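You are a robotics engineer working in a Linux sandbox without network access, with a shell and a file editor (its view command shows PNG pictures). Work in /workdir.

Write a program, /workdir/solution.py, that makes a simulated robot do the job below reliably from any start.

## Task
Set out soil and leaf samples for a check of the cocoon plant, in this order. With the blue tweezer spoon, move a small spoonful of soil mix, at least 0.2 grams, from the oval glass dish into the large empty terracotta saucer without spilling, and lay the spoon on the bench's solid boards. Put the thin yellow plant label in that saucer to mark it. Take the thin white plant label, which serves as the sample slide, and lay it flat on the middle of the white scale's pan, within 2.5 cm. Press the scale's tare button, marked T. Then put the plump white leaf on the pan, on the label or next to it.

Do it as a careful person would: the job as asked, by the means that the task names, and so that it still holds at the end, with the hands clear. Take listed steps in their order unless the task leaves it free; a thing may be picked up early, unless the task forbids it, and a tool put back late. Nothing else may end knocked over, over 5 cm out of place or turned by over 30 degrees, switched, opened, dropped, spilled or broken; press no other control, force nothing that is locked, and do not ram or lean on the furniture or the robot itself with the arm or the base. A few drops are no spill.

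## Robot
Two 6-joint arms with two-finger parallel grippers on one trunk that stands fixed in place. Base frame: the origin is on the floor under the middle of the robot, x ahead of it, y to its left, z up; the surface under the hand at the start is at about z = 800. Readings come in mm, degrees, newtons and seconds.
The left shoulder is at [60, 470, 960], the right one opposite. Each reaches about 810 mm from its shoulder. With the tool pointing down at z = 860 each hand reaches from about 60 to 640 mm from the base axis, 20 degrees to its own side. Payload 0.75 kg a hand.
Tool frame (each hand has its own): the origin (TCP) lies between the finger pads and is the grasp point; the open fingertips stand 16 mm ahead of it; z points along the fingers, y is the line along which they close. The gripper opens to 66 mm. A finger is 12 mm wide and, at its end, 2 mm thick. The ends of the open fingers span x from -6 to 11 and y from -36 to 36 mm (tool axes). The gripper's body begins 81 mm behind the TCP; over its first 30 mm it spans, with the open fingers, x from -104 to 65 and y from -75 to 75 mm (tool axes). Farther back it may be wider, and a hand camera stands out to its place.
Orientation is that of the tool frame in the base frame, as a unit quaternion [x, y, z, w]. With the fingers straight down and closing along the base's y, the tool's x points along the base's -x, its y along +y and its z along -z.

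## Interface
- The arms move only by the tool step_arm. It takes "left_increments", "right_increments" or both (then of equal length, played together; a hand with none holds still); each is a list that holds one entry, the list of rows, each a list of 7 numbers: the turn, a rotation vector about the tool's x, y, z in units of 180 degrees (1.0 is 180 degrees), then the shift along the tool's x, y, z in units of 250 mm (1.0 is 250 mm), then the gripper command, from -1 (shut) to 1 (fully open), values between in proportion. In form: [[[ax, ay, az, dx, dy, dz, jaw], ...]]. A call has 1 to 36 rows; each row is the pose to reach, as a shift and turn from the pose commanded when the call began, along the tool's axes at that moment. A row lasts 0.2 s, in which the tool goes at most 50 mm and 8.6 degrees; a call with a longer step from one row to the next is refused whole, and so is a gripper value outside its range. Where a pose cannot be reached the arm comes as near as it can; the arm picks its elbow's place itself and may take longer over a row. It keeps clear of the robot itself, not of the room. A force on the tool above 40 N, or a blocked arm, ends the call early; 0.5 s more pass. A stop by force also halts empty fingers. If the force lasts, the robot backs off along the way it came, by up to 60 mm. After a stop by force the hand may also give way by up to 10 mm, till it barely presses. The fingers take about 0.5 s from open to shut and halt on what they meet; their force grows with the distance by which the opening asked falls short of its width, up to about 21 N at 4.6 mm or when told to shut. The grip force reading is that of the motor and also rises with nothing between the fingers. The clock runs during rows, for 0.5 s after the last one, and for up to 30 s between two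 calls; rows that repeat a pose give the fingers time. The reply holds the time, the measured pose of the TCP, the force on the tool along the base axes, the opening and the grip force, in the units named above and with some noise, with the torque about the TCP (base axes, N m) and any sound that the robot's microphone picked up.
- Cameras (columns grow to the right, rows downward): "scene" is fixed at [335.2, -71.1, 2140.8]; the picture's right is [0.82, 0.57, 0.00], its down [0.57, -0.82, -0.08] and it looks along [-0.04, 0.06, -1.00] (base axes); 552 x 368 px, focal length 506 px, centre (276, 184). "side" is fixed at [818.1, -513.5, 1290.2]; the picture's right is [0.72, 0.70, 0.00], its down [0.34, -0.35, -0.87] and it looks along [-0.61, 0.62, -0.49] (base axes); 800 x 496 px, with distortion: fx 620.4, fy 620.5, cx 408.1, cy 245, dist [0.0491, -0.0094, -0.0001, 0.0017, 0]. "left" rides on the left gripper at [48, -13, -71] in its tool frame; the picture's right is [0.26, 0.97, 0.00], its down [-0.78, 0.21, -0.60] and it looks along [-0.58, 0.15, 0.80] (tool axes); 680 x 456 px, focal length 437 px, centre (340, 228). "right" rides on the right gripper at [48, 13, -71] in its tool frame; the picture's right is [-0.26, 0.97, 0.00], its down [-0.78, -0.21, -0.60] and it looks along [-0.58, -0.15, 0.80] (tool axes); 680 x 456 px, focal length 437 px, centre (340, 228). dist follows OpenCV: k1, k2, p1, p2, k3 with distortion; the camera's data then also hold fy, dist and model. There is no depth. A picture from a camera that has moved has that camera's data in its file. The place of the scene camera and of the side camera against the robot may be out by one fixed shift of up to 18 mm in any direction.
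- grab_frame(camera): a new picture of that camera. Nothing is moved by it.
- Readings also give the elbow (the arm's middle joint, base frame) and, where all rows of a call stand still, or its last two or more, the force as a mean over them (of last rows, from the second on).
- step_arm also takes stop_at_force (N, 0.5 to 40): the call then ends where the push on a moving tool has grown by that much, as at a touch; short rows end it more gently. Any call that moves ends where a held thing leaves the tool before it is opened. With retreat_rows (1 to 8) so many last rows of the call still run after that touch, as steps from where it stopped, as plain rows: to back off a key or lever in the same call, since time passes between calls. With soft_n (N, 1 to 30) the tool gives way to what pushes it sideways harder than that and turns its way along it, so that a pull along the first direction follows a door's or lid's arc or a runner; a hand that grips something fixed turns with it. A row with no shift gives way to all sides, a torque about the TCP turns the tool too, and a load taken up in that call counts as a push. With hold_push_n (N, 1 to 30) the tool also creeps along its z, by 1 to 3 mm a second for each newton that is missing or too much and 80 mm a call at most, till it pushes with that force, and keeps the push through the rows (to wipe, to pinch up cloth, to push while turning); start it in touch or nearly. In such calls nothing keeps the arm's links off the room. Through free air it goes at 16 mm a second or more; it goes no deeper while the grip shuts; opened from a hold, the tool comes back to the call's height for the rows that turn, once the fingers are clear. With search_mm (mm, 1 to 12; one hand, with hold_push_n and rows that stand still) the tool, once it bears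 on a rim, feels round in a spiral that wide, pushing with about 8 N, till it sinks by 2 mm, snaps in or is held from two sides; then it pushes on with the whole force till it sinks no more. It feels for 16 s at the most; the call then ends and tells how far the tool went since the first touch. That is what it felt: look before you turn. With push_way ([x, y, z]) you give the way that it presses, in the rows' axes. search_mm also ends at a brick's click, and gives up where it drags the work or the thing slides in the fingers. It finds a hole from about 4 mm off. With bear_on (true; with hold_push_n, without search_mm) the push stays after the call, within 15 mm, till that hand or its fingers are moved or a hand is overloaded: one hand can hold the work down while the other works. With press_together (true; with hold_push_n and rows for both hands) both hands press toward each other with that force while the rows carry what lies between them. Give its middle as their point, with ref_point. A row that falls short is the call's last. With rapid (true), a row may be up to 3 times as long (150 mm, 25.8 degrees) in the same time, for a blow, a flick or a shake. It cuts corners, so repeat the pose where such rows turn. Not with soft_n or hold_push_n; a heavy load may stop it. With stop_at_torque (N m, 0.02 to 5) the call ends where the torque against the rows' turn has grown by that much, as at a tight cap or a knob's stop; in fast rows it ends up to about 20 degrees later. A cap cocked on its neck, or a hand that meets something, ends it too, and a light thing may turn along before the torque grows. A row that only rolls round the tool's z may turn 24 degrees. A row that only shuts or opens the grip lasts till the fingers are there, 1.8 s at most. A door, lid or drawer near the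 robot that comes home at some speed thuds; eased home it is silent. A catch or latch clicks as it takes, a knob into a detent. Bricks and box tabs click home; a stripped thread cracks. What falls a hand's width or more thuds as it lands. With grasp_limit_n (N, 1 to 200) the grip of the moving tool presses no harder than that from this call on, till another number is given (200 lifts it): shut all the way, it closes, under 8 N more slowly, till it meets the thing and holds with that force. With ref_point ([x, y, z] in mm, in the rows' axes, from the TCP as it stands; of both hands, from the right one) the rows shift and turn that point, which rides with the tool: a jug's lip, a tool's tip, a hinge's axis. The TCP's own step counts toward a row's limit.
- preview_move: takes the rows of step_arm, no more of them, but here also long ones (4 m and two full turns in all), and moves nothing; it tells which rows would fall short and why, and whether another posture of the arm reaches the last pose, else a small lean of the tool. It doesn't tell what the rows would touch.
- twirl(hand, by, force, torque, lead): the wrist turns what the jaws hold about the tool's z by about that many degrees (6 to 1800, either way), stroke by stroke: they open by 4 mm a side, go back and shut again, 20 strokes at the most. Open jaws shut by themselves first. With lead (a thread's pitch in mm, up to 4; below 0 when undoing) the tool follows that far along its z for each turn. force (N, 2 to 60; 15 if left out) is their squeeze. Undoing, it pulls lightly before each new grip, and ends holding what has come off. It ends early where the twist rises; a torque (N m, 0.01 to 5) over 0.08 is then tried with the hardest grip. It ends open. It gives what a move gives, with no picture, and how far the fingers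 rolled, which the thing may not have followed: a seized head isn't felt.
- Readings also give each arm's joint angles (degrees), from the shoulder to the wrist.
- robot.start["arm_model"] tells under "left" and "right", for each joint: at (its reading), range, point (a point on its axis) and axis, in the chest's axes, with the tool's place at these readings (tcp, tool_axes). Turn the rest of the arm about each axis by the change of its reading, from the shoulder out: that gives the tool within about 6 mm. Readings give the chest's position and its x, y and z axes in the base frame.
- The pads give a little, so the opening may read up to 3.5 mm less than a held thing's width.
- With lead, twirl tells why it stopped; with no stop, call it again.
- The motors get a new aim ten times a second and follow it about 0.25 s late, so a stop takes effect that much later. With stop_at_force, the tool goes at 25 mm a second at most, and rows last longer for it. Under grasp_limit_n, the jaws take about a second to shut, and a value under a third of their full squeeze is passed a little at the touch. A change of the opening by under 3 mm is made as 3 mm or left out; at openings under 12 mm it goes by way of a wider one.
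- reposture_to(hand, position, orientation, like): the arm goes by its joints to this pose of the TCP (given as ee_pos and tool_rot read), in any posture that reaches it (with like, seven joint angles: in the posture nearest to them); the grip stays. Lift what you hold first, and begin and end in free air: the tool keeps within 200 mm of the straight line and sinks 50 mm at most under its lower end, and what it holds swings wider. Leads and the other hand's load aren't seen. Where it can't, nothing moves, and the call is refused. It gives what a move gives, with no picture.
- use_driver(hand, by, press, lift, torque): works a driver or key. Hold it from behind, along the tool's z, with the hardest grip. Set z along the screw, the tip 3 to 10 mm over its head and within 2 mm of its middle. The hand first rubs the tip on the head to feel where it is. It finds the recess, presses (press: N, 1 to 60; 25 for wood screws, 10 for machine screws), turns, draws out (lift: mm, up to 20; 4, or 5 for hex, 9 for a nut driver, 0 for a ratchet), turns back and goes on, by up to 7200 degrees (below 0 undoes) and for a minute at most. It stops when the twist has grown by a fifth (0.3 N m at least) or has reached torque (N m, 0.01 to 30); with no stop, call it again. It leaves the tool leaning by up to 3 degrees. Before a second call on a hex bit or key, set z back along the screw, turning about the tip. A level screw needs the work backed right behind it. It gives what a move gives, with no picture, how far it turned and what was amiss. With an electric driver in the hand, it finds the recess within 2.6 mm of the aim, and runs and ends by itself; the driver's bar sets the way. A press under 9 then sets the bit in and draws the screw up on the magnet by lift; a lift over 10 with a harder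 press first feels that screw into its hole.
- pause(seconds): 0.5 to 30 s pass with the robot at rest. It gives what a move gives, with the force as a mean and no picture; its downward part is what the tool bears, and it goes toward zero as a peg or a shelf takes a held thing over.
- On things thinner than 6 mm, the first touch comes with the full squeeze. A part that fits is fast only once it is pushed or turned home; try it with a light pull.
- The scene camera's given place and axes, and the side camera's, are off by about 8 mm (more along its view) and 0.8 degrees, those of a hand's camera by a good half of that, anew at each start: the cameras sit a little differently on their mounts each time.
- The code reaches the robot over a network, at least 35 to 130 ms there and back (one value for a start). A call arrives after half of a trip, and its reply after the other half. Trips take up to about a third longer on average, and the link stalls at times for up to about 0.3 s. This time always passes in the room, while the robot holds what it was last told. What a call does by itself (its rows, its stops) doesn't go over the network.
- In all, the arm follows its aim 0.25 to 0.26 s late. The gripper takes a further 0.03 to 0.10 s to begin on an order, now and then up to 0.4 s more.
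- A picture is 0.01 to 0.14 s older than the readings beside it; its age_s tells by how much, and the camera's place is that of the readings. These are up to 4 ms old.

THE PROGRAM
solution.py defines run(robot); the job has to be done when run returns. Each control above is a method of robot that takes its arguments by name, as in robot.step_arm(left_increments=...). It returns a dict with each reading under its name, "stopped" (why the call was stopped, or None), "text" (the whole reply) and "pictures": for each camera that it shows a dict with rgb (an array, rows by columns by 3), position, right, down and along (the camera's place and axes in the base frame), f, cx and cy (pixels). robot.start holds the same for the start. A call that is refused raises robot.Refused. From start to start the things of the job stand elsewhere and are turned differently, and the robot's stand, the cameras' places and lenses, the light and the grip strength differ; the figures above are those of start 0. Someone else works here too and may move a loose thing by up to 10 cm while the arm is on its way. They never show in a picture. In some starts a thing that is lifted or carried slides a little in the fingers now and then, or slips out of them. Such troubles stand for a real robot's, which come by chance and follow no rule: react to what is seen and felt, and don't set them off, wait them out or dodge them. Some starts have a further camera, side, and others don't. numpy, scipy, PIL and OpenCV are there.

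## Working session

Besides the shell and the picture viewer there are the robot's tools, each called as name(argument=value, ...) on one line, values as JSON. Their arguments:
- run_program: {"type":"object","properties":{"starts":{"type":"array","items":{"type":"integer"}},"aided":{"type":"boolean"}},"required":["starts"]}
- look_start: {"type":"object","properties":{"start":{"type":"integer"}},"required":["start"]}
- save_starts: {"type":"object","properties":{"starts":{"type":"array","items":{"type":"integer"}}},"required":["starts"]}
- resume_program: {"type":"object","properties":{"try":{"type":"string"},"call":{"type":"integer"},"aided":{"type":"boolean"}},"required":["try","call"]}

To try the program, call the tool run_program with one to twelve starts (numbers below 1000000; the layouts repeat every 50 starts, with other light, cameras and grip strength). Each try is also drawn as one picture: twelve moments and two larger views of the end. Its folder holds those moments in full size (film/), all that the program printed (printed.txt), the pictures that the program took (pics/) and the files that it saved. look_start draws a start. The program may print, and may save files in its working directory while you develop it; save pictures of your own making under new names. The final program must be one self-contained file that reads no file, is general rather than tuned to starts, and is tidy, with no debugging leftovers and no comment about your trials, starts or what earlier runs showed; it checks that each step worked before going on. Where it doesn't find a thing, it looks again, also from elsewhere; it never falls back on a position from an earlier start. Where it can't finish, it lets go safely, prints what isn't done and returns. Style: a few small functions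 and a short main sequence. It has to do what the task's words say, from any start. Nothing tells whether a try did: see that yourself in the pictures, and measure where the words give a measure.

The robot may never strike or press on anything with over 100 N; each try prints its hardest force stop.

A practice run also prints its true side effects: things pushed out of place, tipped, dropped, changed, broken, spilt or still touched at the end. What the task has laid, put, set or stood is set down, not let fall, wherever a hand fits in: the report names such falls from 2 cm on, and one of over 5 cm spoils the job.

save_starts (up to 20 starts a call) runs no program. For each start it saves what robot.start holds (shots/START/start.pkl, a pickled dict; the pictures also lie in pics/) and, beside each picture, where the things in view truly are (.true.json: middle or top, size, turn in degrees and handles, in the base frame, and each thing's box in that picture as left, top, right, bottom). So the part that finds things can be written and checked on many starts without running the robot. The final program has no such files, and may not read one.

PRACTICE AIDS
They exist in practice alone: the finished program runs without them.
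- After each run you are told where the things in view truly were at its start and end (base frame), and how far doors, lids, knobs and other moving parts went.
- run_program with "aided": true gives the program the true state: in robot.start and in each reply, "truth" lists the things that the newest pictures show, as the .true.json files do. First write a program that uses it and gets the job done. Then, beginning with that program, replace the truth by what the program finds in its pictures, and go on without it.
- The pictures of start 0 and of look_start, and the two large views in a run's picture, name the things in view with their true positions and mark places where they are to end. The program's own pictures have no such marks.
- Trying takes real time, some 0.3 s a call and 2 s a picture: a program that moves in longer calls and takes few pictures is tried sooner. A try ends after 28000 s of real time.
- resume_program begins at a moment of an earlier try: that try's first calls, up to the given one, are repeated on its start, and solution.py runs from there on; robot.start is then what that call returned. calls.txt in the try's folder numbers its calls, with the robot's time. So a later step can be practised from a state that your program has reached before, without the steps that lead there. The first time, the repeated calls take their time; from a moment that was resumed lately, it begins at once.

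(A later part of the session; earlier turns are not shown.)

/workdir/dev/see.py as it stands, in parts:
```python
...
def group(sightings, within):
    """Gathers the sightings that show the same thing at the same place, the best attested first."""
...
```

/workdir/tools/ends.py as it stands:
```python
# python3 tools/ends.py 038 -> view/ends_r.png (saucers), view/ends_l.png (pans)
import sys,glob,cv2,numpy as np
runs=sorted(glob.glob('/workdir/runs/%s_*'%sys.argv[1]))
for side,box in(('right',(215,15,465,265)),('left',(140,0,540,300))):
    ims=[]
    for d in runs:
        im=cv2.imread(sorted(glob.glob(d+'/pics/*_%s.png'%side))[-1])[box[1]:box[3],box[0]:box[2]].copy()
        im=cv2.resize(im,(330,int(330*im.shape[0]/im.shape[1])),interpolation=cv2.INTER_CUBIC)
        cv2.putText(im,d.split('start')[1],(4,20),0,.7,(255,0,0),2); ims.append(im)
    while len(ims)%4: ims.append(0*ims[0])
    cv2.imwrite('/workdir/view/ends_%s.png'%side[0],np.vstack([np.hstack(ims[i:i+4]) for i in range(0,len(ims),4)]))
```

View /workdir/view/tare.png

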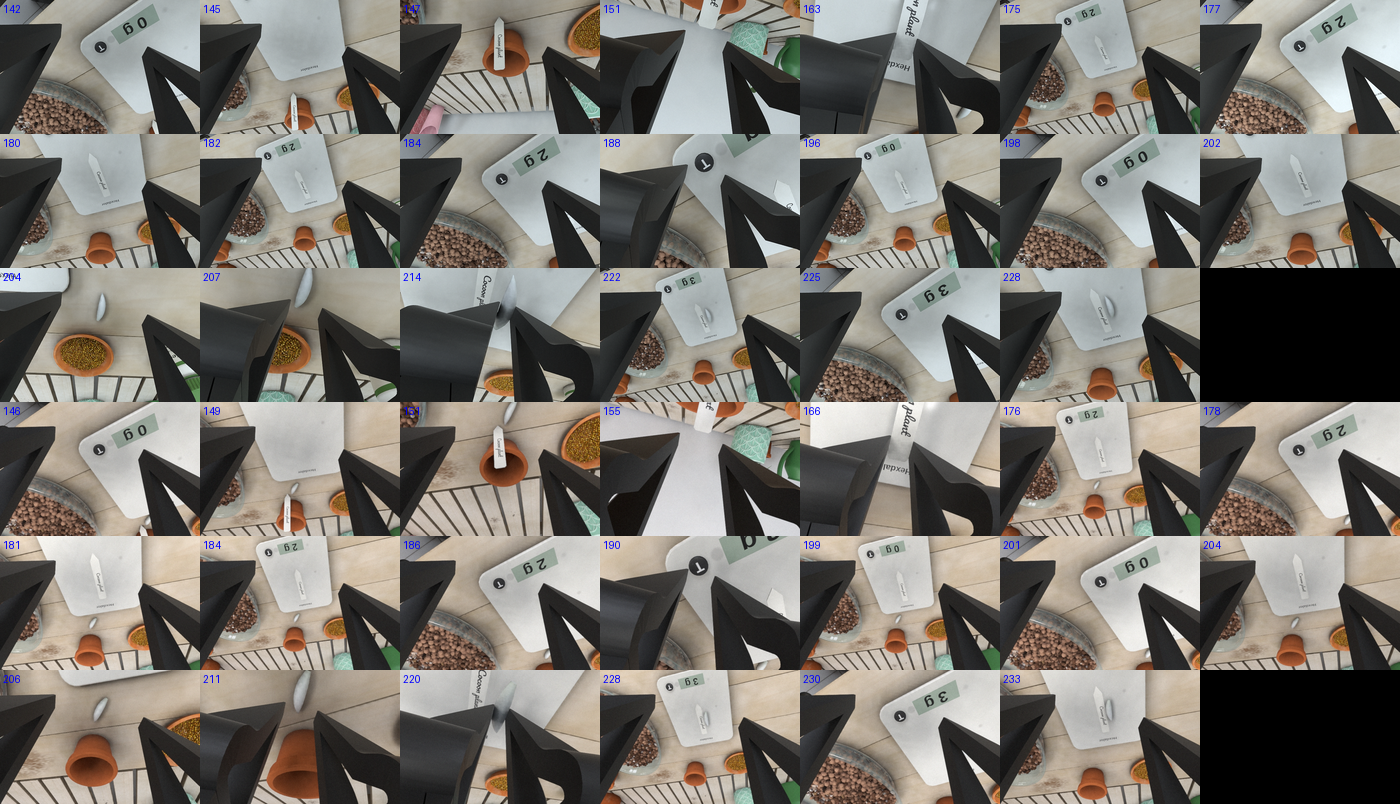

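run_program(starts=[8019,8071,8122,8174,8225,8276,8327,8378,8430,8482,8533,8584])

```text
start 8019: the program ran to its end; ended at 393 s after 201 calls; force stops 0; side effects: none; picture: runs/041_start8019/film.png
truly, at the start (base frame, mm): tweezer spoon middle [351.0, -258.0, 805.0], turned 72.0 degrees; oval glass dish middle [419.0, 6.0, 826.0], turned -3.0 degrees; pot saucer middle [481.0, -232.0, 810.0], turned -174.0 degrees; potting bench top [510.0, -50.0, 800.0], turned -90.0 degrees; plant label middle [620.0, -180.0, 861.0], turned 0.0 degrees; plant label middle [626.0, 170.0, 848.0], turned 0.0 degrees; kitchen scale pan top [458.0, 240.0, 818.0], turned -90.0 degrees; kitchen scale tare button middle [354.0, 185.0, 819.0], slid to -0.0 (shut 0.0, open 2.0); cocoon plant leaf middle [563.0, 370.0, 805.0], turned -93.0 degrees; sprung prong of the tweezer spoon middle [336.0, -283.0, 805.0], turned to -0.0 degrees (shut 0.0, open 15.0); tool drawer middle [466.0, -50.0, 705.0], slid to 0.0 (shut 0.0, open 320.0); little terracotta pot middle [620.0, -180.0, 830.0], turned -90.0 degrees; kitchen scale middle [440.0, 240.0, 809.0], turned -90.0 degrees; shrivelled leaf middle [593.0, -282.0, 803.0], turned -55.0 degrees
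truly, at the end (base frame, mm): tweezer spoon middle [351.0, -263.0, 805.0], turned 100.0 degrees; oval glass dish middle [419.0, 6.0, 826.0], turned -3.0 degrees; pot saucer middle [481.0, -232.0, 810.0], turned -174.0 degrees; potting bench top [510.0, -50.0, 800.0], turned -90.0 degrees; plant label middle [481.0, -232.0, 805.0], turned 3.0 degrees; plant label middle [459.0, 239.0, 818.0], turned 1.0 degrees; kitchen scale pan top [458.0, 240.0, 818.0], turned -90.0 degrees; kitchen scale tare button middle [354.0, 185.0, 819.0], slid to -0.0 (shut 0.0, open 2.0); cocoon plant leaf middle [458.0, 261.0, 823.0], turned 3.0 degrees; sprung prong of the tweezer spoon middle [349.0, -292.0, 805.0], turned to -0.0 degrees (shut 0.0, open 15.0); kitchen scale middle [440.0, 240.0, 809.0], turned -90.0 degrees; cream glazed pot middle [625.0, -435.0, 858.0], turned -90.0 degrees; shrivelled leaf middle [593.0, -282.0, 803.0], turned -55.0 degrees; lid middle [650.0, 505.0, 894.0], turned -90.0 degrees; fertiliser jar middle [650.0, 505.0, 849.0], turned -90.0 degrees; little terracotta pot middle [620.0, -180.0, 830.0], turned -90.0 degrees
truly, parts that move: kitchen scale tare button slides from 0 (shut) to 2 (open) mm: -0 at the start, -0 to 1.9 on the way, -0 at the end; sprung prong of the tweezer spoon turns from 0 (shut) to 15 (open) degrees: -0 at the start, -0 to -0 on the way, -0 at the end; tool drawer slides from 0 (shut) to 320 (open) mm: 0 at the start, 0 to 0 on the way, 0 at the end; label drawer slides from 0 (shut) to 320 (open) mm: 0 at the start, 0 to 0 on the way, 0 at the end; cloth drawer slides from 0 (shut) to 320 (open) mm: 0 at the start, 0 to 0 on the way, 0 at the end
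All done.

start 8071: the program ran to its end; ended at 388 s after 208 calls; force stops 0; side effects: none; picture: runs/041_start8071/film.png
truly, at the start (base frame, mm): tweezer spoon middle [361.0, -220.0, 805.0], turned 70.0 degrees; oval glass dish middle [495.0, 0.0, 826.0], turned 1.0 degrees; pot saucer middle [480.0, -210.0, 810.0], turned -90.0 degrees; potting bench top [510.0, -50.0, 800.0], turned -90.0 degrees; plant label middle [620.0, -180.0, 861.0], turned 0.0 degrees; plant label middle [626.0, 170.0, 848.0], turned 0.0 degrees; kitchen scale pan top [458.0, 240.0, 818.0], turned -90.0 degrees; kitchen scale tare button middle [354.0, 185.0, 819.0], slid to -0.0 (shut 0.0, open 2.0); cocoon plant leaf middle [585.0, 202.0, 805.0], turned 166.0 degrees; sprung prong of the tweezer spoon middle [345.0, -244.0, 805.0], turned to -0.0 degrees (shut 0.0, open 15.0); kitchen scale middle [440.0, 240.0, 809.0], turned -90.0 degrees; little terracotta pot middle [620.0, -180.0, 830.0], turned -90.0 degrees; shrivelled leaf middle [593.0, -282.0, 803.0], turned -55.0 degrees; little terracotta pot middle [670.0, 170.0, 830.0], turned -90.0 degrees; fertiliser saucer middle [675.0, 340.0, 809.0], turned -90.0 degrees; lid middle [650.0, 505.0, 894.0], turned -90.0 degrees
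truly, at the end (base frame, mm): tweezer spoon middle [359.0, -222.0, 805.0], turned 99.0 degrees; oval glass dish middle [495.0, 0.0, 826.0], turned 1.0 degrees; pot saucer middle [480.0, -210.0, 810.0], turned -90.0 degrees; potting bench top [510.0, -50.0, 800.0], turned -90.0 degrees; plant label middle [479.0, -221.0, 805.0], turned -10.0 degrees; plant label middle [461.0, 240.0, 818.0], turned 1.0 degrees; kitchen scale pan top [458.0, 240.0, 818.0], turned -90.0 degrees; kitchen scale tare button middle [354.0, 185.0, 819.0], slid to -0.0 (shut 0.0, open 2.0); cocoon plant leaf middle [457.0, 259.0, 823.0], turned -180.0 degrees; sprung prong of the tweezer spoon middle [357.0, -250.0, 805.0], turned to -0.0 degrees (shut 0.0, open 15.0); kitchen scale middle [440.0, 240.0, 809.0], turned -90.0 degrees; cream glazed pot middle [625.0, -435.0, 858.0], turned -90.0 degrees; lid middle [650.0, 505.0, 894.0], turned -90.0 degrees; shrivelled leaf middle [593.0, -282.0, 803.0], turned -55.0 degrees; fertiliser jar middle [650.0, 505.0, 849.0], turned -90.0 degrees
truly, parts that move: kitchen scale tare button slides from 0 (shut) to 2 (open) mm: -0 at the start, -0 to 2 on the way, -0 at the end; sprung prong of the tweezer spoon turns from 0 (shut) to 15 (open) degrees: -0 at the start, -0 to -0 on the way, -0 at the end; tool drawer slides from 0 (shut) to 320 (open) mm: 0 at the start, 0 to 0 on the way, 0 at the end; dial turns from 0 (shut) to 355 (open) degrees: 0 at the start, 0 to 0 on the way, 0 at the end; label drawer slides from 0 (shut) to 320 (open) mm: 0 at the start, 0 to 0 on the way, 0 at the end
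All done.

start 8122: the program ran to its end; ended at 422 s after 213 calls; force stops 0; side effects: none; picture: runs/041_start8122/film.png
truly, at the start (base frame, mm): tweezer spoon middle [280.0, -366.0, 805.0], turned 61.0 degrees; oval glass dish middle [402.0, -52.0, 826.0], turned 179.0 degrees; pot saucer middle [416.0, -320.0, 810.0], turned -171.0 degrees; plant label middle [570.0, -230.0, 861.0], turned 0.0 degrees; plant label middle [576.0, 120.0, 848.0], turned 0.0 degrees; kitchen scale pan top [408.0, 190.0, 818.0], turned -90.0 degrees; kitchen scale tare button middle [304.0, 135.0, 819.0], slid to -0.0 (shut 0.0, open 2.0); cocoon plant leaf middle [555.0, 172.0, 805.0], turned 88.0 degrees; kitchen scale middle [390.0, 190.0, 809.0], turned -90.0 degrees; sprung prong of the tweezer spoon middle [261.0, -387.0, 805.0], turned to -0.0 degrees (shut 0.0, open 15.0); little terracotta pot middle [570.0, -230.0, 830.0], turned -90.0 degrees; shrivelled leaf middle [543.0, -332.0, 803.0], turned -55.0 degrees; little terracotta pot middle [620.0, 120.0, 830.0], turned -90.0 degrees
truly, at the end (base frame, mm): tweezer spoon middle [280.0, -366.0, 805.0], turned 99.0 degrees; oval glass dish middle [402.0, -52.0, 826.0], turned 179.0 degrees; pot saucer middle [416.0, -320.0, 810.0], turned -171.0 degrees; potting bench top [460.0, -100.0, 800.0], turned -90.0 degrees; plant label middle [407.0, -337.0, 810.0], turned -21.0 degrees; plant label middle [410.0, 189.0, 818.0], turned 1.0 degrees; kitchen scale pan top [408.0, 190.0, 818.0], turned -90.0 degrees; kitchen scale tare button middle [304.0, 135.0, 819.0], slid to -0.0 (shut 0.0, open 2.0); cocoon plant leaf middle [405.0, 210.0, 823.0], turned -178.0 degrees; sprung prong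 of the tweezer spoon middle [278.0, -395.0, 805.0], turned to -0.0 degrees (shut 0.0, open 15.0); kitchen scale middle [390.0, 190.0, 809.0], turned -90.0 degrees; shrivelled leaf middle [543.0, -332.0, 803.0], turned -55.0 degrees; cream glazed pot middle [575.0, -485.0, 858.0], turned -90.0 degrees; little terracotta pot middle [570.0, -230.0, 830.0], turned -90.0 degrees; fertiliser saucer middle [625.0, 290.0, 809.0], turned -90.0 degrees; pebble cup middle [575.0, -645.0, 838.0], turned -90.0 degrees
truly, parts that move: kitchen scale tare button slides from 0 (shut) to 2 (open) mm: -0 at the start, -0 to 2 on the way, -0 at the end; sprung prong of the tweezer spoon turns from 0 (shut) to 15 (open) degrees: -0 at the start, -0 to -0 on the way, -0 at the end; label drawer slides from 0 (shut) to 320 (open) mm: 0 at the start, 0 to 0 on the way, 0 at the end; tool drawer slides from 0 (shut) to 320 (open) mm: 0 at the start, 0 to 0 on the way, 0 at the end
All done.

start 8174: the program ran to its end; ended at 432 s after 225 calls; force stops 0; side effects: none; picture: runs/041_start8174/film.png
truly, at the start (base frame, mm): tweezer spoon middle [317.0, -231.0, 805.0], turned 54.0 degrees; oval glass dish middle [460.0, -5.0, 826.0], turned 0.0 degrees; pot saucer middle [482.0, -243.0, 810.0], turned 86.0 degrees; potting bench top [510.0, -50.0, 800.0], turned -90.0 degrees; plant label middle [620.0, -180.0, 861.0], turned 0.0 degrees; plant label middle [626.0, 170.0, 848.0], turned 0.0 degrees; kitchen scale pan top [458.0, 240.0, 818.0], turned -90.0 degrees; kitchen scale tare button middle [354.0, 185.0, 819.0], slid to -0.0 (shut 0.0, open 2.0); cocoon plant leaf middle [661.0, 251.0, 805.0], turned -7.0 degrees; kitchen scale middle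 [440.0, 240.0, 809.0], turned -90.0 degrees; sprung prong of the tweezer spoon middle [295.0, -249.0, 805.0], turned to -0.0 degrees (shut 0.0, open 15.0); little terracotta pot middle [670.0, 170.0, 830.0], turned -90.0 degrees; little terracotta pot middle [620.0, -180.0, 830.0], turned -90.0 degrees; shrivelled leaf middle [593.0, -282.0, 803.0], turned -55.0 degrees; fertiliser saucer middle [675.0, 340.0, 809.0], turned -90.0 degrees; lid middle [650.0, 505.0, 894.0], turned -90.0 degrees
truly, at the end (base frame, mm): tweezer spoon middle [317.0, -230.0, 805.0], turned 99.0 degrees; oval glass dish middle [460.0, -5.0, 826.0], turned 0.0 degrees; pot saucer middle [482.0, -243.0, 810.0], turned 86.0 degrees; potting bench top [510.0, -50.0, 800.0], turned -90.0 degrees; plant label middle [484.0, -250.0, 805.0], turned 43.0 degrees; plant label middle [461.0, 238.0, 818.0], turned 1.0 degrees; kitchen scale pan top [458.0, 240.0, 818.0], turned -90.0 degrees; kitchen scale tare button middle [354.0, 185.0, 819.0], slid to -0.0 (shut 0.0, open 2.0); cocoon plant leaf middle [460.0, 261.0, 823.0], turned 3.0 degrees; sprung prong of the tweezer spoon middle [315.0, -258.0, 805.0], turned to -0.0 degrees (shut 0.0, open 15.0); kitchen scale middle [440.0, 240.0, 809.0], turned -90.0 degrees; cream glazed pot middle [625.0, -435.0, 858.0], turned -90.0 degrees; lid middle [650.0, 505.0, 894.0], turned -90.0 degrees; shrivelled leaf middle [593.0, -282.0, 803.0], turned -55.0 degrees; fertiliser jar middle [650.0, 505.0, 849.0], turned -90.0 degrees; little terracotta pot middle [620.0, -180.0, 830.0], turned -90.0 degrees
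truly, parts that move: kitchen scale tare button slides from 0 (shut) to 2 (open) mm: -0 at the start, -0 to 0.9 on the way, -0 at the end; sprung prong of the tweezer spoon turns from 0 (shut) to 15 (open) degrees: -0 at the start, -0 to -0 on the way, -0 at the end; tool drawer slides from 0 (shut) to 320 (open) mm: 0 at the start, 0 to 0 on the way, 0 at the end; dial turns from 0 (shut) to 355 (open) degrees: 0 at the start, 0 to 0 on the way, 0 at the end; label drawer slides from 0 (shut) to 320 (open) mm: 0 at the start, 0 to 0 on the way, 0 at the end
All done.

start 8225: the program ran to its end; ended at 399 s after 203 calls; force stops 0; side effects: none; picture: runs/041_start8225/film.png
truly, at the start (base frame, mm): tweezer spoon middle [374.0, -222.0, 805.0], turned 86.0 degrees; oval glass dish middle [499.0, 52.0, 826.0], turned 180.0 degrees; pot saucer middle [480.0, -160.0, 810.0], turned -90.0 degrees; potting bench top [510.0, 0.0, 800.0], turned -90.0 degrees; plant label middle [620.0, -130.0, 861.0], turned 0.0 degrees; plant label middle [626.0, 220.0, 848.0], turned 0.0 degrees; kitchen scale pan top [458.0, 290.0, 818.0], turned -90.0 degrees; kitchen scale tare button middle [354.0, 235.0, 819.0], slid to -0.0 (shut 0.0, open 2.0); cocoon plant leaf middle [587.0, 287.0, 805.0], turned 133.0 degrees; kitchen scale middle [440.0, 290.0, 809.0], turned -90.0 degrees; sprung prong of the tweezer spoon middle [365.0, -249.0, 805.0], turned to -0.0 degrees (shut 0.0, open 15.0); little terracotta pot middle [620.0, -130.0, 830.0], turned -90.0 degrees; little terracotta pot middle [670.0, 220.0, 830.0], turned -90.0 degrees
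truly, at the end (base frame, mm): tweezer spoon middle [373.0, -225.0, 805.0], turned 99.0 degrees; oval glass dish middle [499.0, 52.0, 826.0], turned 180.0 degrees; pot saucer middle [480.0, -160.0, 810.0], turned -90.0 degrees; potting bench top [510.0, 0.0, 800.0], turned -90.0 degrees; plant label middle [477.0, -168.0, 805.0], turned -2.0 degrees; plant label middle [459.0, 288.0, 818.0], turned 1.0 degrees; kitchen scale pan top [458.0, 290.0, 818.0], turned -90.0 degrees; kitchen scale tare button middle [354.0, 235.0, 819.0], slid to -0.0 (shut 0.0, open 2.0); cocoon plant leaf middle [457.0, 309.0, 823.0], turned 179.0 degrees; sprung prong of the tweezer spoon middle [371.0, -253.0, 805.0], turned to -0.0 degrees (shut 0.0, open 15.0); kitchen scale middle [440.0, 290.0, 809.0], turned -90.0 degrees; cream glazed pot middle [625.0, -385.0, 858.0], turned -90.0 degrees; shrivelled leaf middle [593.0, -232.0, 803.0], turned -55.0 degrees; lid middle [650.0, 555.0, 894.0], turned -90.0 degrees; cloth drawer middle [467.0, -533.0, 705.0], slid to 0.0 (shut 0.0, open 320.0); pebble cup middle [625.0, -545.0, 838.0], turned -90.0 degrees
truly, parts that move: kitchen scale tare button slides from 0 (shut) to 2 (open) mm: -0 at the start, -0 to 0.8 on the way, -0 at the end; sprung prong of the tweezer spoon turns from 0 (shut) to 15 (open) degrees: -0 at the start, -0 to -0 on the way, -0 at the end; tool drawer slides from 0 (shut) to 320 (open) mm: 0 at the start, 0 to 0 on the way, 0 at the end; dial turns from 0 (shut) to 355 (open) degrees: 0 at the start, 0 to 0 on the way, 0 at the end; cloth drawer slides from 0 (shut) to 320 (open) mm: 0 at the start, 0 to 0 on the way, 0 at the end
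All done.

start 8276: the program ran to its end; ended at 392 s after 200 calls; force stops 0; side effects: none; picture: runs/041_start8276/film.png
truly, at the start (base frame, mm): tweezer spoon middle [311.0, -220.0, 805.0], turned 70.0 degrees; oval glass dish middle [410.0, -5.0, 826.0], turned 0.0 degrees; pot saucer middle [437.0, -205.0, 810.0], turned 178.0 degrees; potting bench top [460.0, -50.0, 800.0], turned -90.0 degrees; plant label middle [570.0, -180.0, 861.0], turned 0.0 degrees; plant label middle [576.0, 170.0, 848.0], turned 0.0 degrees; kitchen scale pan top [408.0, 240.0, 818.0], turned -90.0 degrees; kitchen scale tare button middle [304.0, 185.0, 819.0], slid to -0.0 (shut 0.0, open 2.0); cocoon plant leaf middle [517.0, 356.0, 805.0], turned 89.0 degrees; kitchen scale middle [390.0, 240.0, 809.0], turned -90.0 degrees; sprung prong of the tweezer spoon middle [295.0, -244.0, 805.0], turned to -0.0 degrees (shut 0.0, open 15.0); little terracotta pot middle [620.0, 170.0, 830.0], turned -90.0 degrees; little terracotta pot middle [570.0, -180.0, 830.0], turned -90.0 degrees; tool drawer middle [416.0, -50.0, 705.0], slid to 0.0 (shut 0.0, open 320.0); shrivelled leaf middle [543.0, -282.0, 803.0], turned -55.0 degrees; fertiliser saucer middle [625.0, 340.0, 809.0], turned -90.0 degrees
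truly, at the end (base frame, mm): tweezer spoon middle [314.0, -219.0, 805.0], turned 99.0 degrees; oval glass dish middle [410.0, -5.0, 826.0], turned 0.0 degrees; pot saucer middle [437.0, -205.0, 810.0], turned 178.0 degrees; potting bench top [460.0, -50.0, 800.0], turned -90.0 degrees; plant label middle [435.0, -204.0, 805.0], turned 0.0 degrees; plant label middle [409.0, 240.0, 818.0], turned 0.0 degrees; kitchen scale pan top [408.0, 240.0, 818.0], turned -90.0 degrees; kitchen scale tare button middle [304.0, 185.0, 819.0], slid to -0.0 (shut 0.0, open 2.0); cocoon plant leaf middle [406.0, 260.0, 823.0], turned -179.0 degrees; sprung prong of the tweezer spoon middle [312.0, -248.0, 805.0], turned to -0.0 degrees (shut 0.0, open 15.0); kitchen scale middle [390.0, 240.0, 809.0], turned -90.0 degrees; cream glazed pot middle [575.0, -435.0, 858.0], turned -90.0 degrees; lid middle [600.0, 505.0, 894.0], turned -90.0 degrees; shrivelled leaf middle [543.0, -282.0, 803.0], turned -55.0 degrees; fertiliser jar middle [600.0, 505.0, 849.0], turned -90.0 degrees; little terracotta pot middle [570.0, -180.0, 830.0], turned -90.0 degrees
truly, parts that move: kitchen scale tare button slides from 0 (shut) to 2 (open) mm: -0 at the start, -0 to 1.8 on the way, -0 at the end; sprung prong of the tweezer spoon turns from 0 (shut) to 15 (open) degrees: -0 at the start, -0 to -0 on the way, -0 at the end; tool drawer slides from 0 (shut) to 320 (open) mm: 0 at the start, 0 to 0 on the way, 0 at the end; cloth drawer slides from 0 (shut) to 320 (open) mm: 0 at the start, 0 to 0 on the way, 0 at the end
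All done.

start 8327: the program ran to its end; ended at 421 s after 218 calls; force stops 0; side effects: none; picture: runs/041_start8327/film.png
truly, at the start (base frame, mm): tweezer spoon middle [287.0, -185.0, 805.0], turned 138.0 degrees; oval glass dish middle [410.0, -5.0, 826.0], turned 0.0 degrees; pot saucer middle [430.0, -210.0, 810.0], turned -90.0 degrees; potting bench top [460.0, -50.0, 800.0], turned -90.0 degrees; plant label middle [570.0, -180.0, 861.0], turned 0.0 degrees; plant label middle [576.0, 170.0, 848.0], turned 0.0 degrees; kitchen scale pan top [408.0, 240.0, 818.0], turned -90.0 degrees; kitchen scale tare button middle [304.0, 185.0, 819.0], slid to -0.0 (shut 0.0, open 2.0); cocoon plant leaf middle [514.0, 376.0, 805.0], turned -9.0 degrees; kitchen scale middle [390.0, 240.0, 809.0], turned -90.0 degrees; sprung prong of the tweezer spoon middle [303.0, -209.0, 805.0], turned to -0.0 degrees (shut 0.0, open 15.0); little terracotta pot middle [620.0, 170.0, 830.0], turned -90.0 degrees; little terracotta pot middle [570.0, -180.0, 830.0], turned -90.0 degrees; shrivelled leaf middle [543.0, -282.0, 803.0], turned -55.0 degrees; fertiliser saucer middle [625.0, 340.0, 809.0], turned -90.0 degrees
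truly, at the end (base frame, mm): tweezer spoon middle [274.0, -188.0, 805.0], turned 100.0 degrees; oval glass dish middle [410.0, -5.0, 826.0], turned 0.0 degrees; pot saucer middle [430.0, -210.0, 810.0], turned -90.0 degrees; potting bench top [460.0, -50.0, 800.0], turned -90.0 degrees; plant label middle [429.0, -219.0, 805.0], turned -3.0 degrees; plant label middle [408.0, 238.0, 818.0], turned 2.0 degrees; kitchen scale pan top [408.0, 240.0, 818.0], turned -90.0 degrees; kitchen scale tare button middle [304.0, 185.0, 819.0], slid to -0.0 (shut 0.0, open 2.0); cocoon plant leaf middle [408.0, 260.0, 823.0], turned 1.0 degrees; kitchen scale middle [390.0, 240.0, 809.0], turned -90.0 degrees; sprung prong of the tweezer spoon middle [272.0, -217.0, 805.0], turned to -0.0 degrees (shut 0.0, open 15.0); cream glazed pot middle [575.0, -435.0, 858.0], turned -90.0 degrees; lid middle [600.0, 505.0, 894.0], turned -90.0 degrees; shrivelled leaf middle [543.0, -282.0, 803.0], turned -55.0 degrees; fertiliser jar middle [600.0, 505.0, 849.0], turned -90.0 degrees; little terracotta pot middle [570.0, -180.0, 830.0], turned -90.0 degrees
truly, parts that move: kitchen scale tare button slides from 0 (shut) to 2 (open) mm: -0 at the start, -0 to 2 on the way, -0 at the end; sprung prong of the tweezer spoon turns from 0 (shut) to 15 (open) degrees: -0 at the start, -0 to -0 on the way, -0 at the end; tool drawer slides from 0 (shut) to 320 (open) mm: 0 at the start, 0 to 0 on the way, 0 at the end; label drawer slides from 0 (shut) to 320 (open) mm: 0 at the start, 0 to 0 on the way, 0 at the end
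All done.

start 8378: the program ran to its end; ended at 420 s after 208 calls; force stops 0; side effects: none; picture: runs/041_start8378/film.png
truly, at the start (base frame, mm): tweezer spoon middle [266.0, -286.0, 805.0], turned 132.0 degrees; oval glass dish middle [410.0, -55.0, 826.0], turned 0.0 degrees; pot saucer middle [433.0, -305.0, 810.0], turned -95.0 degrees; potting bench top [460.0, -100.0, 800.0], turned -90.0 degrees; plant label middle [570.0, -230.0, 861.0], turned 0.0 degrees; plant label middle [576.0, 120.0, 848.0], turned 0.0 degrees; kitchen scale pan top [408.0, 190.0, 818.0], turned -90.0 degrees; kitchen scale tare button middle [304.0, 135.0, 819.0], slid to -0.0 (shut 0.0, open 2.0); cocoon plant leaf middle [537.0, 322.0, 805.0], turned -106.0 degrees; kitchen scale middle [390.0, 190.0, 809.0], turned -90.0 degrees; sprung prong of the tweezer spoon middle [279.0, -311.0, 805.0], turned to -0.0 degrees (shut 0.0, open 15.0); little terracotta pot middle [570.0, -230.0, 830.0], turned -90.0 degrees; little terracotta pot middle [620.0, 120.0, 830.0], turned -90.0 degrees; tool drawer middle [416.0, -100.0, 705.0], slid to 0.0 (shut 0.0, open 320.0); shrivelled leaf middle [543.0, -332.0, 803.0], turned -55.0 degrees; fertiliser saucer middle [625.0, 290.0, 809.0], turned -90.0 degrees
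truly, at the end (base frame, mm): tweezer spoon middle [264.0, -288.0, 805.0], turned 100.0 degrees; oval glass dish middle [410.0, -55.0, 826.0], turned 0.0 degrees; pot saucer middle [433.0, -305.0, 810.0], turned -95.0 degrees; potting bench top [460.0, -100.0, 800.0], turned -90.0 degrees; plant label middle [438.0, -314.0, 809.0], turned 58.0 degrees; plant label middle [410.0, 189.0, 818.0], turned 2.0 degrees; kitchen scale pan top [408.0, 190.0, 818.0], turned -90.0 degrees; kitchen scale tare button middle [304.0, 135.0, 819.0], slid to -0.0 (shut 0.0, open 2.0); cocoon plant leaf middle [404.0, 209.0, 823.0], turned -177.0 degrees; sprung prong of the tweezer spoon middle [262.0, -317.0, 805.0], turned to -0.0 degrees (shut 0.0, open 15.0); kitchen scale middle [390.0, 190.0, 809.0], turned -90.0 degrees; lid middle [600.0, 455.0, 894.0], turned -90.0 degrees; shrivelled leaf middle [543.0, -332.0, 803.0], turned -55.0 degrees; cream glazed pot middle [575.0, -485.0, 858.0], turned -90.0 degrees; fertiliser jar middle [600.0, 455.0, 849.0], turned -90.0 degrees; little terracotta pot middle [570.0, -230.0, 830.0], turned -90.0 degrees
truly, parts that move: kitchen scale tare button slides from 0 (shut) to 2 (open) mm: -0 at the start, -0 to 2 on the way, -0 at the end; sprung prong of the tweezer spoon turns from 0 (shut) to 15 (open) degrees: -0 at the start, -0 to -0 on the way, -0 at the end; tool drawer slides from 0 (shut) to 320 (open) mm: 0 at the start, 0 to 0 on the way, 0 at the end
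All done.

start 8430: the program ran to its end; ended at 434 s after 227 calls; force stops 0; side effects: none; picture: runs/041_start8430/film.png
truly, at the start (base frame, mm): tweezer spoon middle [286.0, -155.0, 805.0], turned 54.0 degrees; oval glass dish middle [410.0, 45.0, 826.0], turned 0.0 degrees; pot saucer middle [430.0, -160.0, 810.0], turned -90.0 degrees; potting bench top [460.0, 0.0, 800.0], turned -90.0 degrees; plant label middle [570.0, -130.0, 861.0], turned 0.0 degrees; plant label middle [576.0, 220.0, 848.0], turned 0.0 degrees; kitchen scale pan top [408.0, 290.0, 818.0], turned -90.0 degrees; kitchen scale tare button middle [304.0, 235.0, 819.0], slid to -0.0 (shut 0.0, open 2.0); cocoon plant leaf middle [449.0, 396.0, 805.0], turned 165.0 degrees; sprung prong of the tweezer spoon middle [264.0, -173.0, 805.0], turned to -0.0 degrees (shut 0.0, open 15.0); little terracotta pot middle [570.0, -130.0, 830.0], turned -90.0 degrees; tool drawer middle [416.0, 0.0, 705.0], slid to 0.0 (shut 0.0, open 320.0); shrivelled leaf middle [543.0, -232.0, 803.0], turned -55.0 degrees; kitchen scale middle [390.0, 290.0, 809.0], turned -90.0 degrees; cream glazed pot middle [575.0, -385.0, 858.0], turned -90.0 degrees; little terracotta pot middle [620.0, 220.0, 830.0], turned -90.0 degrees
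truly, at the end (base frame, mm): tweezer spoon middle [289.0, -153.0, 805.0], turned 99.0 degrees; oval glass dish middle [410.0, 45.0, 826.0], turned 0.0 degrees; pot saucer middle [428.0, -156.0, 810.0], turned -91.0 degrees; potting bench top [460.0, 0.0, 800.0], turned -90.0 degrees; plant label middle [432.0, -170.0, 806.0], turned 26.0 degrees; plant label middle [408.0, 288.0, 818.0], turned 1.0 degrees; kitchen scale pan top [408.0, 290.0, 818.0], turned -90.0 degrees; kitchen scale tare button middle [304.0, 235.0, 819.0], slid to -0.0 (shut 0.0, open 2.0); cocoon plant leaf middle [409.0, 314.0, 823.0], turned 150.0 degrees; kitchen scale middle [390.0, 290.0, 809.0], turned -90.0 degrees; sprung prong of the tweezer spoon middle [287.0, -181.0, 805.0], turned to -0.0 degrees (shut 0.0, open 15.0); cream glazed pot middle [575.0, -385.0, 858.0], turned -90.0 degrees; lid middle [600.0, 555.0, 894.0], turned -90.0 degrees; shrivelled leaf middle [543.0, -232.0, 803.0], turned -55.0 degrees; pebble cup middle [575.0, -545.0, 838.0], turned -90.0 degrees; fertiliser jar middle [600.0, 555.0, 849.0], turned -90.0 degrees
truly, parts that move: kitchen scale tare button slides from 0 (shut) to 2 (open) mm: -0 at the start, -0 to 1.5 on the way, -0 at the end; sprung prong of the tweezer spoon turns from 0 (shut) to 15 (open) degrees: -0 at the start, -0 to -0 on the way, -0 at the end; tool drawer slides from 0 (shut) to 320 (open) mm: 0 at the start, 0 to 0 on the way, 0 at the end; cloth drawer slides from 0 (shut) to 320 (open) mm: 0 at the start, 0 to 0 on the way, 0 at the end
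All done.

start 8482: the program ran to its end; ended at 421 s after 216 calls; force stops 0; side effects: none; picture: runs/041_start8482/film.png
truly, at the start (base frame, mm): tweezer spoon middle [343.0, -173.0, 805.0], turned 55.0 degrees; oval glass dish middle [460.0, 45.0, 826.0], turned 0.0 degrees; pot saucer middle [490.0, -192.0, 810.0], turned 84.0 degrees; potting bench top [510.0, 0.0, 800.0], turned -90.0 degrees; plant label middle [620.0, -130.0, 861.0], turned 0.0 degrees; plant label middle [626.0, 220.0, 848.0], turned 0.0 degrees; kitchen scale pan top [458.0, 290.0, 818.0], turned -90.0 degrees; kitchen scale tare button middle [354.0, 235.0, 819.0], slid to -0.0 (shut 0.0, open 2.0); cocoon plant leaf middle [581.0, 415.0, 805.0], turned 41.0 degrees; sprung prong of the tweezer spoon middle [322.0, -192.0, 805.0], turned to -0.0 degrees (shut 0.0, open 15.0); kitchen scale middle [440.0, 290.0, 809.0], turned -90.0 degrees; tool drawer middle [466.0, 0.0, 705.0], slid to 0.0 (shut 0.0, open 320.0); little terracotta pot middle [620.0, -130.0, 830.0], turned -90.0 degrees; shrivelled leaf middle [593.0, -232.0, 803.0], turned -55.0 degrees
truly, at the end (base frame, mm): tweezer spoon middle [351.0, -172.0, 805.0], turned 100.0 degrees; oval glass dish middle [460.0, 45.0, 826.0], turned 0.0 degrees; pot saucer middle [490.0, -192.0, 810.0], turned 84.0 degrees; potting bench top [510.0, 0.0, 800.0], turned -90.0 degrees; plant label middle [486.0, -200.0, 805.0], turned -15.0 degrees; plant label middle [460.0, 288.0, 818.0], turned 1.0 degrees; kitchen scale pan top [458.0, 290.0, 818.0], turned -90.0 degrees; kitchen scale tare button middle [354.0, 235.0, 819.0], slid to -0.0 (shut 0.0, open 2.0); cocoon plant leaf middle [459.0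, 312.0, 823.0], turned 0.0 degrees; kitchen scale middle [440.0, 290.0, 809.0], turned -90.0 degrees; sprung prong of the tweezer spoon middle [349.0, -200.0, 805.0], turned to -0.0 degrees (shut 0.0, open 15.0); cream glazed pot middle [625.0, -385.0, 858.0], turned -90.0 degrees; lid middle [650.0, 555.0, 894.0], turned -90.0 degrees; shrivelled leaf middle [593.0, -232.0, 803.0], turned -55.0 degrees; pebble cup middle [625.0, -545.0, 838.0], turned -90.0 degrees; fertiliser jar middle [650.0, 555.0, 849.0], turned -90.0 degrees
truly, parts that move: kitchen scale tare button slides from 0 (shut) to 2 (open) mm: -0 at the start, -0 to 0.9 on the way, -0 at the end; sprung prong of the tweezer spoon turns from 0 (shut) to 15 (open) degrees: -0 at the start, -0 to -0 on the way, -0 at the end; tool drawer slides from 0 (shut) to 320 (open) mm: 0 at the start, 0 to 0 on the way, 0 at the end; label drawer slides from 0 (shut) to 320 (open) mm: 0 at the start, 0 to 0 on the way, 0 at the end; cloth drawer slides from 0 (shut) to 320 (open) mm: 0 at the start, 0 to 0 on the way, 0 at the end
All done.

start 8533: the program ran to its end; ended at 387 s after 188 calls; force stops 0; side effects: none; picture: runs/041_start8533/film.png
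truly, at the start (base frame, mm): tweezer spoon middle [294.0, -184.0, 805.0], turned 103.0 degrees; oval glass dish middle [365.0, 57.0, 826.0], turned 6.0 degrees; pot saucer middle [430.0, -160.0, 810.0], turned -90.0 degrees; potting bench top [460.0, 0.0, 800.0], turned -90.0 degrees; plant label middle [570.0, -130.0, 861.0], turned 0.0 degrees; plant label middle [576.0, 220.0, 848.0], turned 0.0 degrees; kitchen scale pan top [408.0, 290.0, 818.0], turned -90.0 degrees; kitchen scale tare button middle [304.0, 235.0, 819.0], slid to -0.0 (shut 0.0, open 2.0); cocoon plant leaf middle [626.0, 298.0, 805.0], turned 172.0 degrees; kitchen scale middle [390.0, 290.0, 809.0], turned -90.0 degrees; sprung prong of the tweezer spoon middle [294.0, -212.0, 805.0], turned to -0.0 degrees (shut 0.0, open 15.0); little terracotta pot middle [620.0, 220.0, 830.0], turned -90.0 degrees; little terracotta pot middle [570.0, -130.0, 830.0], turned -90.0 degrees; tool drawer middle [416.0, 0.0, 705.0], slid to 0.0 (shut 0.0, open 320.0); fertiliser saucer middle [625.0, 390.0, 809.0], turned -90.0 degrees; shrivelled leaf middle [543.0, -232.0, 803.0], turned -55.0 degrees
truly, at the end (base frame, mm): tweezer spoon middle [294.0, -185.0, 805.0], turned 100.0 degrees; oval glass dish middle [365.0, 57.0, 826.0], turned 6.0 degrees; pot saucer middle [430.0, -160.0, 810.0], turned -90.0 degrees; potting bench top [460.0, 0.0, 800.0], turned -90.0 degrees; plant label middle [423.0, -167.0, 809.0], turned -14.0 degrees; plant label middle [410.0, 289.0, 818.0], turned 0.0 degrees; kitchen scale pan top [408.0, 290.0, 818.0], turned -90.0 degrees; kitchen scale tare button middle [304.0, 235.0, 819.0], slid to -0.0 (shut 0.0, open 2.0); cocoon plant leaf middle [405.0, 307.0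, 823.0], turned -151.0 degrees; kitchen scale middle [390.0, 290.0, 809.0], turned -90.0 degrees; sprung prong of the tweezer spoon middle [292.0, -213.0, 805.0], turned to -0.0 degrees (shut 0.0, open 15.0); cream glazed pot middle [575.0, -385.0, 858.0], turned -90.0 degrees; shrivelled leaf middle [543.0, -232.0, 803.0], turned -55.0 degrees; pebble cup middle [575.0, -545.0, 838.0], turned -90.0 degrees; fertiliser saucer middle [625.0, 390.0, 809.0], turned -90.0 degrees; label drawer middle [417.0, 538.0, 705.0], slid to 0.0 (shut 0.0, open 320.0)
truly, parts that move: kitchen scale tare button slides from 0 (shut) to 2 (open) mm: -0 at the start, -0 to 1.5 on the way, -0 at the end; sprung prong of the tweezer spoon turns from 0 (shut) to 15 (open) degrees: -0 at the start, -0 to -0 on the way, -0 at the end; tool drawer slides from 0 (shut) to 320 (open) mm: 0 at the start, 0 to 0 on the way, 0 at the end; label drawer slides from 0 (shut) to 320 (open) mm: 0 at the start, 0 to 0 on the way, 0 at the end
All done.

start 8584: the program ran to its end; ended at 389 s after 206 calls; force stops 0; side effects: none; picture: runs/041_start8584/film.png
truly, at the start (base frame, mm): tweezer spoon middle [328.0, -247.0, 805.0], turned 88.0 degrees; oval glass dish middle [460.0, -5.0, 826.0], turned 0.0 degrees; pot saucer middle [454.0, -233.0, 810.0], turned -26.0 degrees; potting bench top [510.0, -50.0, 800.0], turned -90.0 degrees; plant label middle [620.0, -180.0, 861.0], turned 0.0 degrees; plant label middle [626.0, 170.0, 848.0], turned 0.0 degrees; kitchen scale pan top [458.0, 240.0, 818.0], turned -90.0 degrees; kitchen scale tare button middle [354.0, 185.0, 819.0], slid to -0.0 (shut 0.0, open 2.0); cocoon plant leaf middle [529.0, 364.0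, 805.0], turned -32.0 degrees; kitchen scale middle [440.0, 240.0, 809.0], turned -90.0 degrees; sprung prong of the tweezer spoon middle [321.0, -275.0, 805.0], turned to -0.0 degrees (shut 0.0, open 15.0); little terracotta pot middle [670.0, 170.0, 830.0], turned -90.0 degrees; little terracotta pot middle [620.0, -180.0, 830.0], turned -90.0 degrees
truly, at the end (base frame, mm): tweezer spoon middle [327.0, -248.0, 805.0], turned 99.0 degrees; oval glass dish middle [460.0, -5.0, 826.0], turned 0.0 degrees; pot saucer middle [454.0, -233.0, 810.0], turned -26.0 degrees; potting bench top [510.0, -50.0, 800.0], turned -90.0 degrees; plant label middle [451.0, -241.0, 809.0], turned -19.0 degrees; plant label middle [458.0, 239.0, 818.0], turned 3.0 degrees; kitchen scale pan top [458.0, 240.0, 818.0], turned -90.0 degrees; kitchen scale tare button middle [354.0, 185.0, 819.0], slid to -0.0 (shut 0.0, open 2.0); cocoon plant leaf middle [456.0, 261.0, 823.0], turned 3.0 degrees; kitchen scale middle [440.0, 240.0, 809.0], turned -90.0 degrees; cream glazed pot middle [625.0, -435.0, 858.0], turned -90.0 degrees; shrivelled leaf middle [593.0, -282.0, 803.0], turned -55.0 degrees; lid middle [650.0, 505.0, 894.0], turned -90.0 degrees; label drawer middle [467.0, 488.0, 705.0], slid to 0.0 (shut 0.0, open 320.0); fertiliser jar middle [650.0, 505.0, 849.0], turned -90.0 degrees
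truly, parts that move: kitchen scale tare button slides from 0 (shut) to 2 (open) mm: -0 at the start, -0 to 2 on the way, -0 at the end; sprung prong of the tweezer spoon turns from 0 (shut) to 15 (open) degrees: -0 at the start, -0 to -0 on the way, -0 at the end; label drawer slides from 0 (shut) to 320 (open) mm: 0 at the start, 0 to 0 on the way, 0 at the end; tool drawer slides from 0 (shut) to 320 (open) mm: 0 at the start, 0 to 0 on the way, 0 at the end; cloth drawer slides from 0 (shut) to 320 (open) mm: 0 at the start, 0 to 0 on the way, 0 at the end; dial turns from 0 (shut) to 355 (open) degrees: 0 at the start, 0 to 0 on the way, 0 at the end
All done.
```

```bash
cd /workdir && cat > tools/display.py <<'E'
from PIL import Image,ImageDraw
import glob,re,sys
D=[d for n in sys.argv[1:] for d in sorted(glob.glob(f'/workdir/runs/{n}_start*'))]
W=Image.new('RGB',(6*220,((len(D)+5)//6)*150))
for k,d in enumerate(D):
    f=sorted(glob.glob(d+'/pics/*_left.png'),key=lambda p:int(re.search(r'/(\d+)_left',p).group(1)))
    im=Image.open(f[-2]).crop((220,0,660,300)).rotate(180).resize((220,150),Image.LANCZOS); ImageDraw.Draw(im).text((3,3),d.split('start')[-1],fill=(0,0,255)); W.paste(im,(k%6*220,k//6*150))
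W.save('/workdir/view/display.png')
E
python3 tools/display.py 040 041; python3 tools/ends.py 041; python3 - <<'E'
from PIL import Image
a=Image.open('/workdir/view/ends_r.png'); b=Image.open('/workdir/view/ends_l.png')
W=Image.new('RGB',(a.width,a.height+b.height)); W.paste(a,(0,0)); W.paste(b,(0,a.height)); W.resize((W.width*3//4,W.height*3//4),Image.LANCZOS).save('/workdir/view/ends.png')
E
```

```text
(no output)
```

View /workdir/view/display.png

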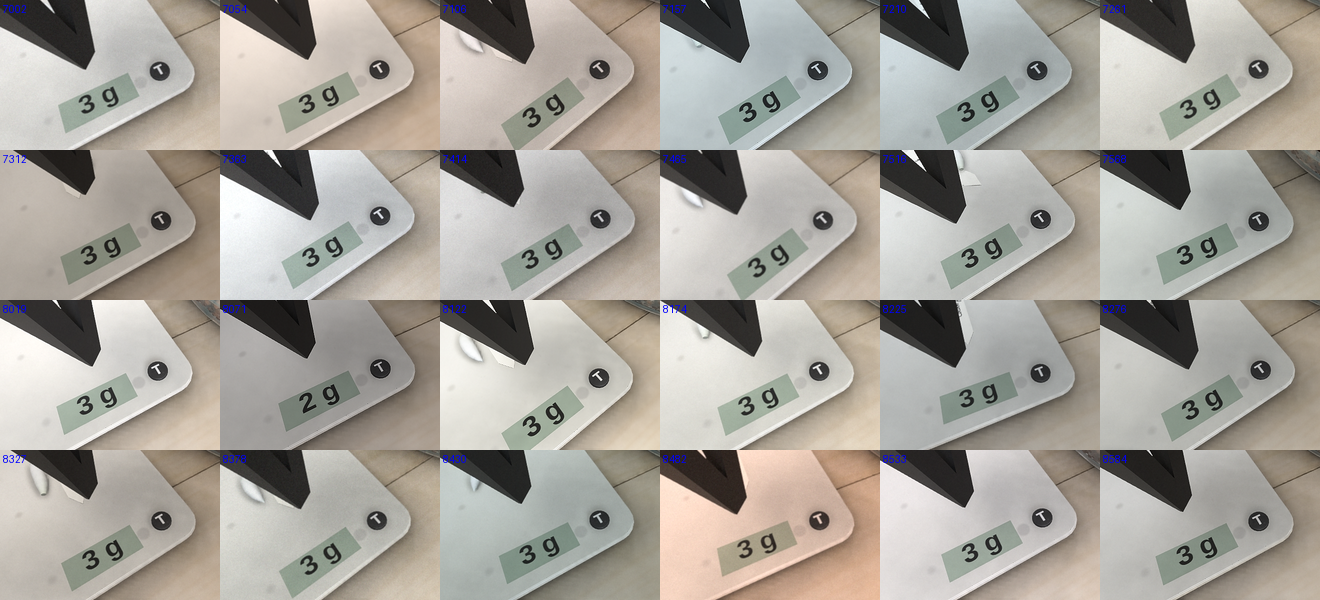

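View /workdir/view/ends.png

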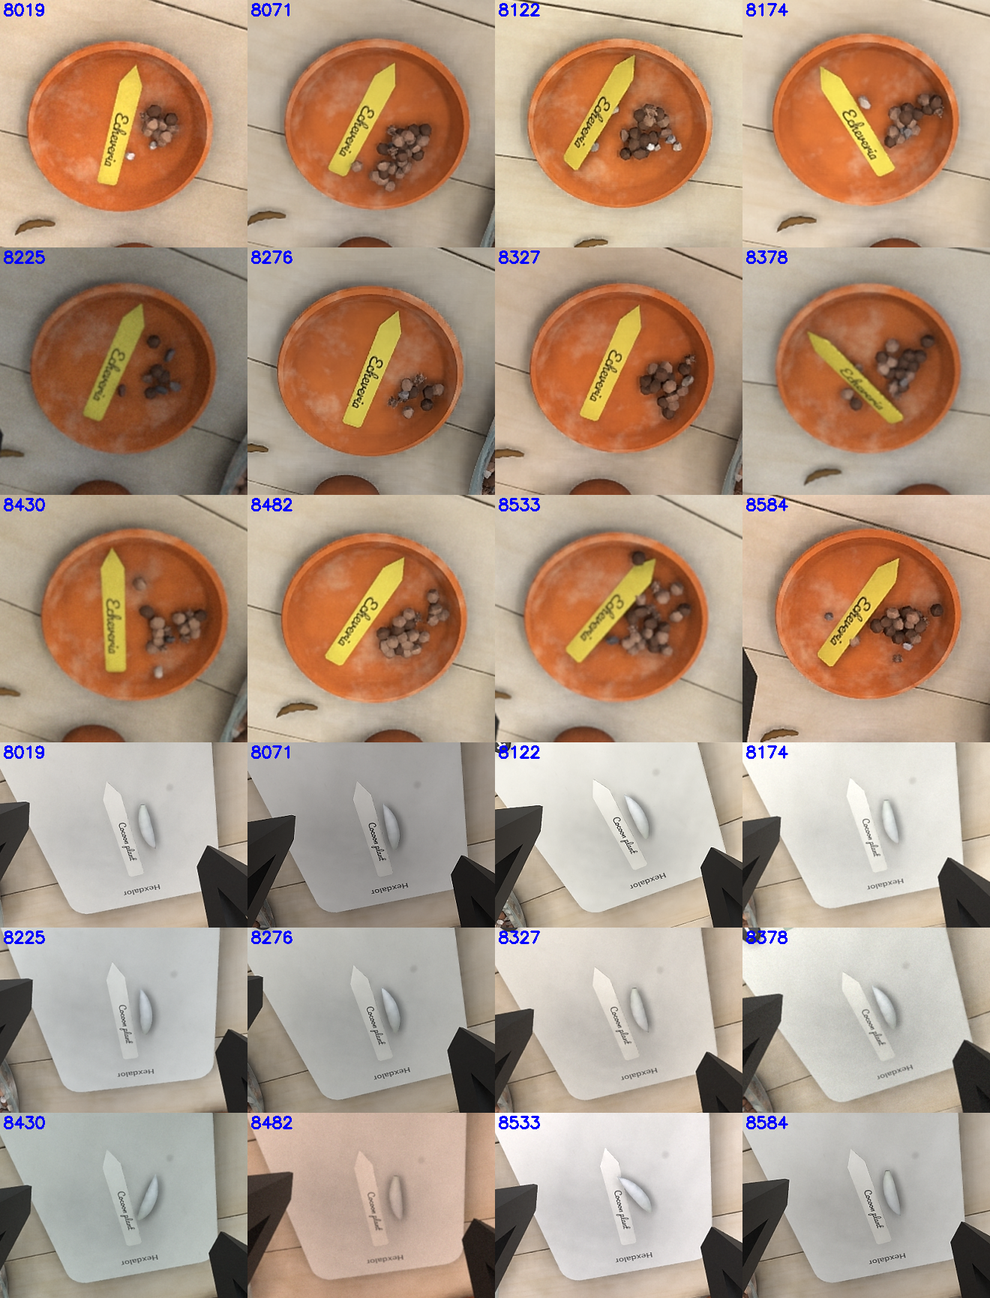

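```bash
cd /workdir && python3 - <<'E'
from PIL import Image,ImageDraw
import glob,re
f=sorted(glob.glob('runs/041_start8071/pics/*_left.png'),key=lambda p:int(re.search(r'/(\d+)_left',p).group(1)))[-21:]
W=Image.new('RGB',(7*200,3*134))
for k,p in enumerate(f):
    im=Image.open(p).rotate(180).resize((200,134),Image.LANCZOS); ImageDraw.Draw(im).text((3,3),p.split('/')[-1][:3],fill=(0,0,255)); W.paste(im,(k%7*200,(k//7)*134))
W.save('view/tare.png')
E
```

```text
(no output)
```

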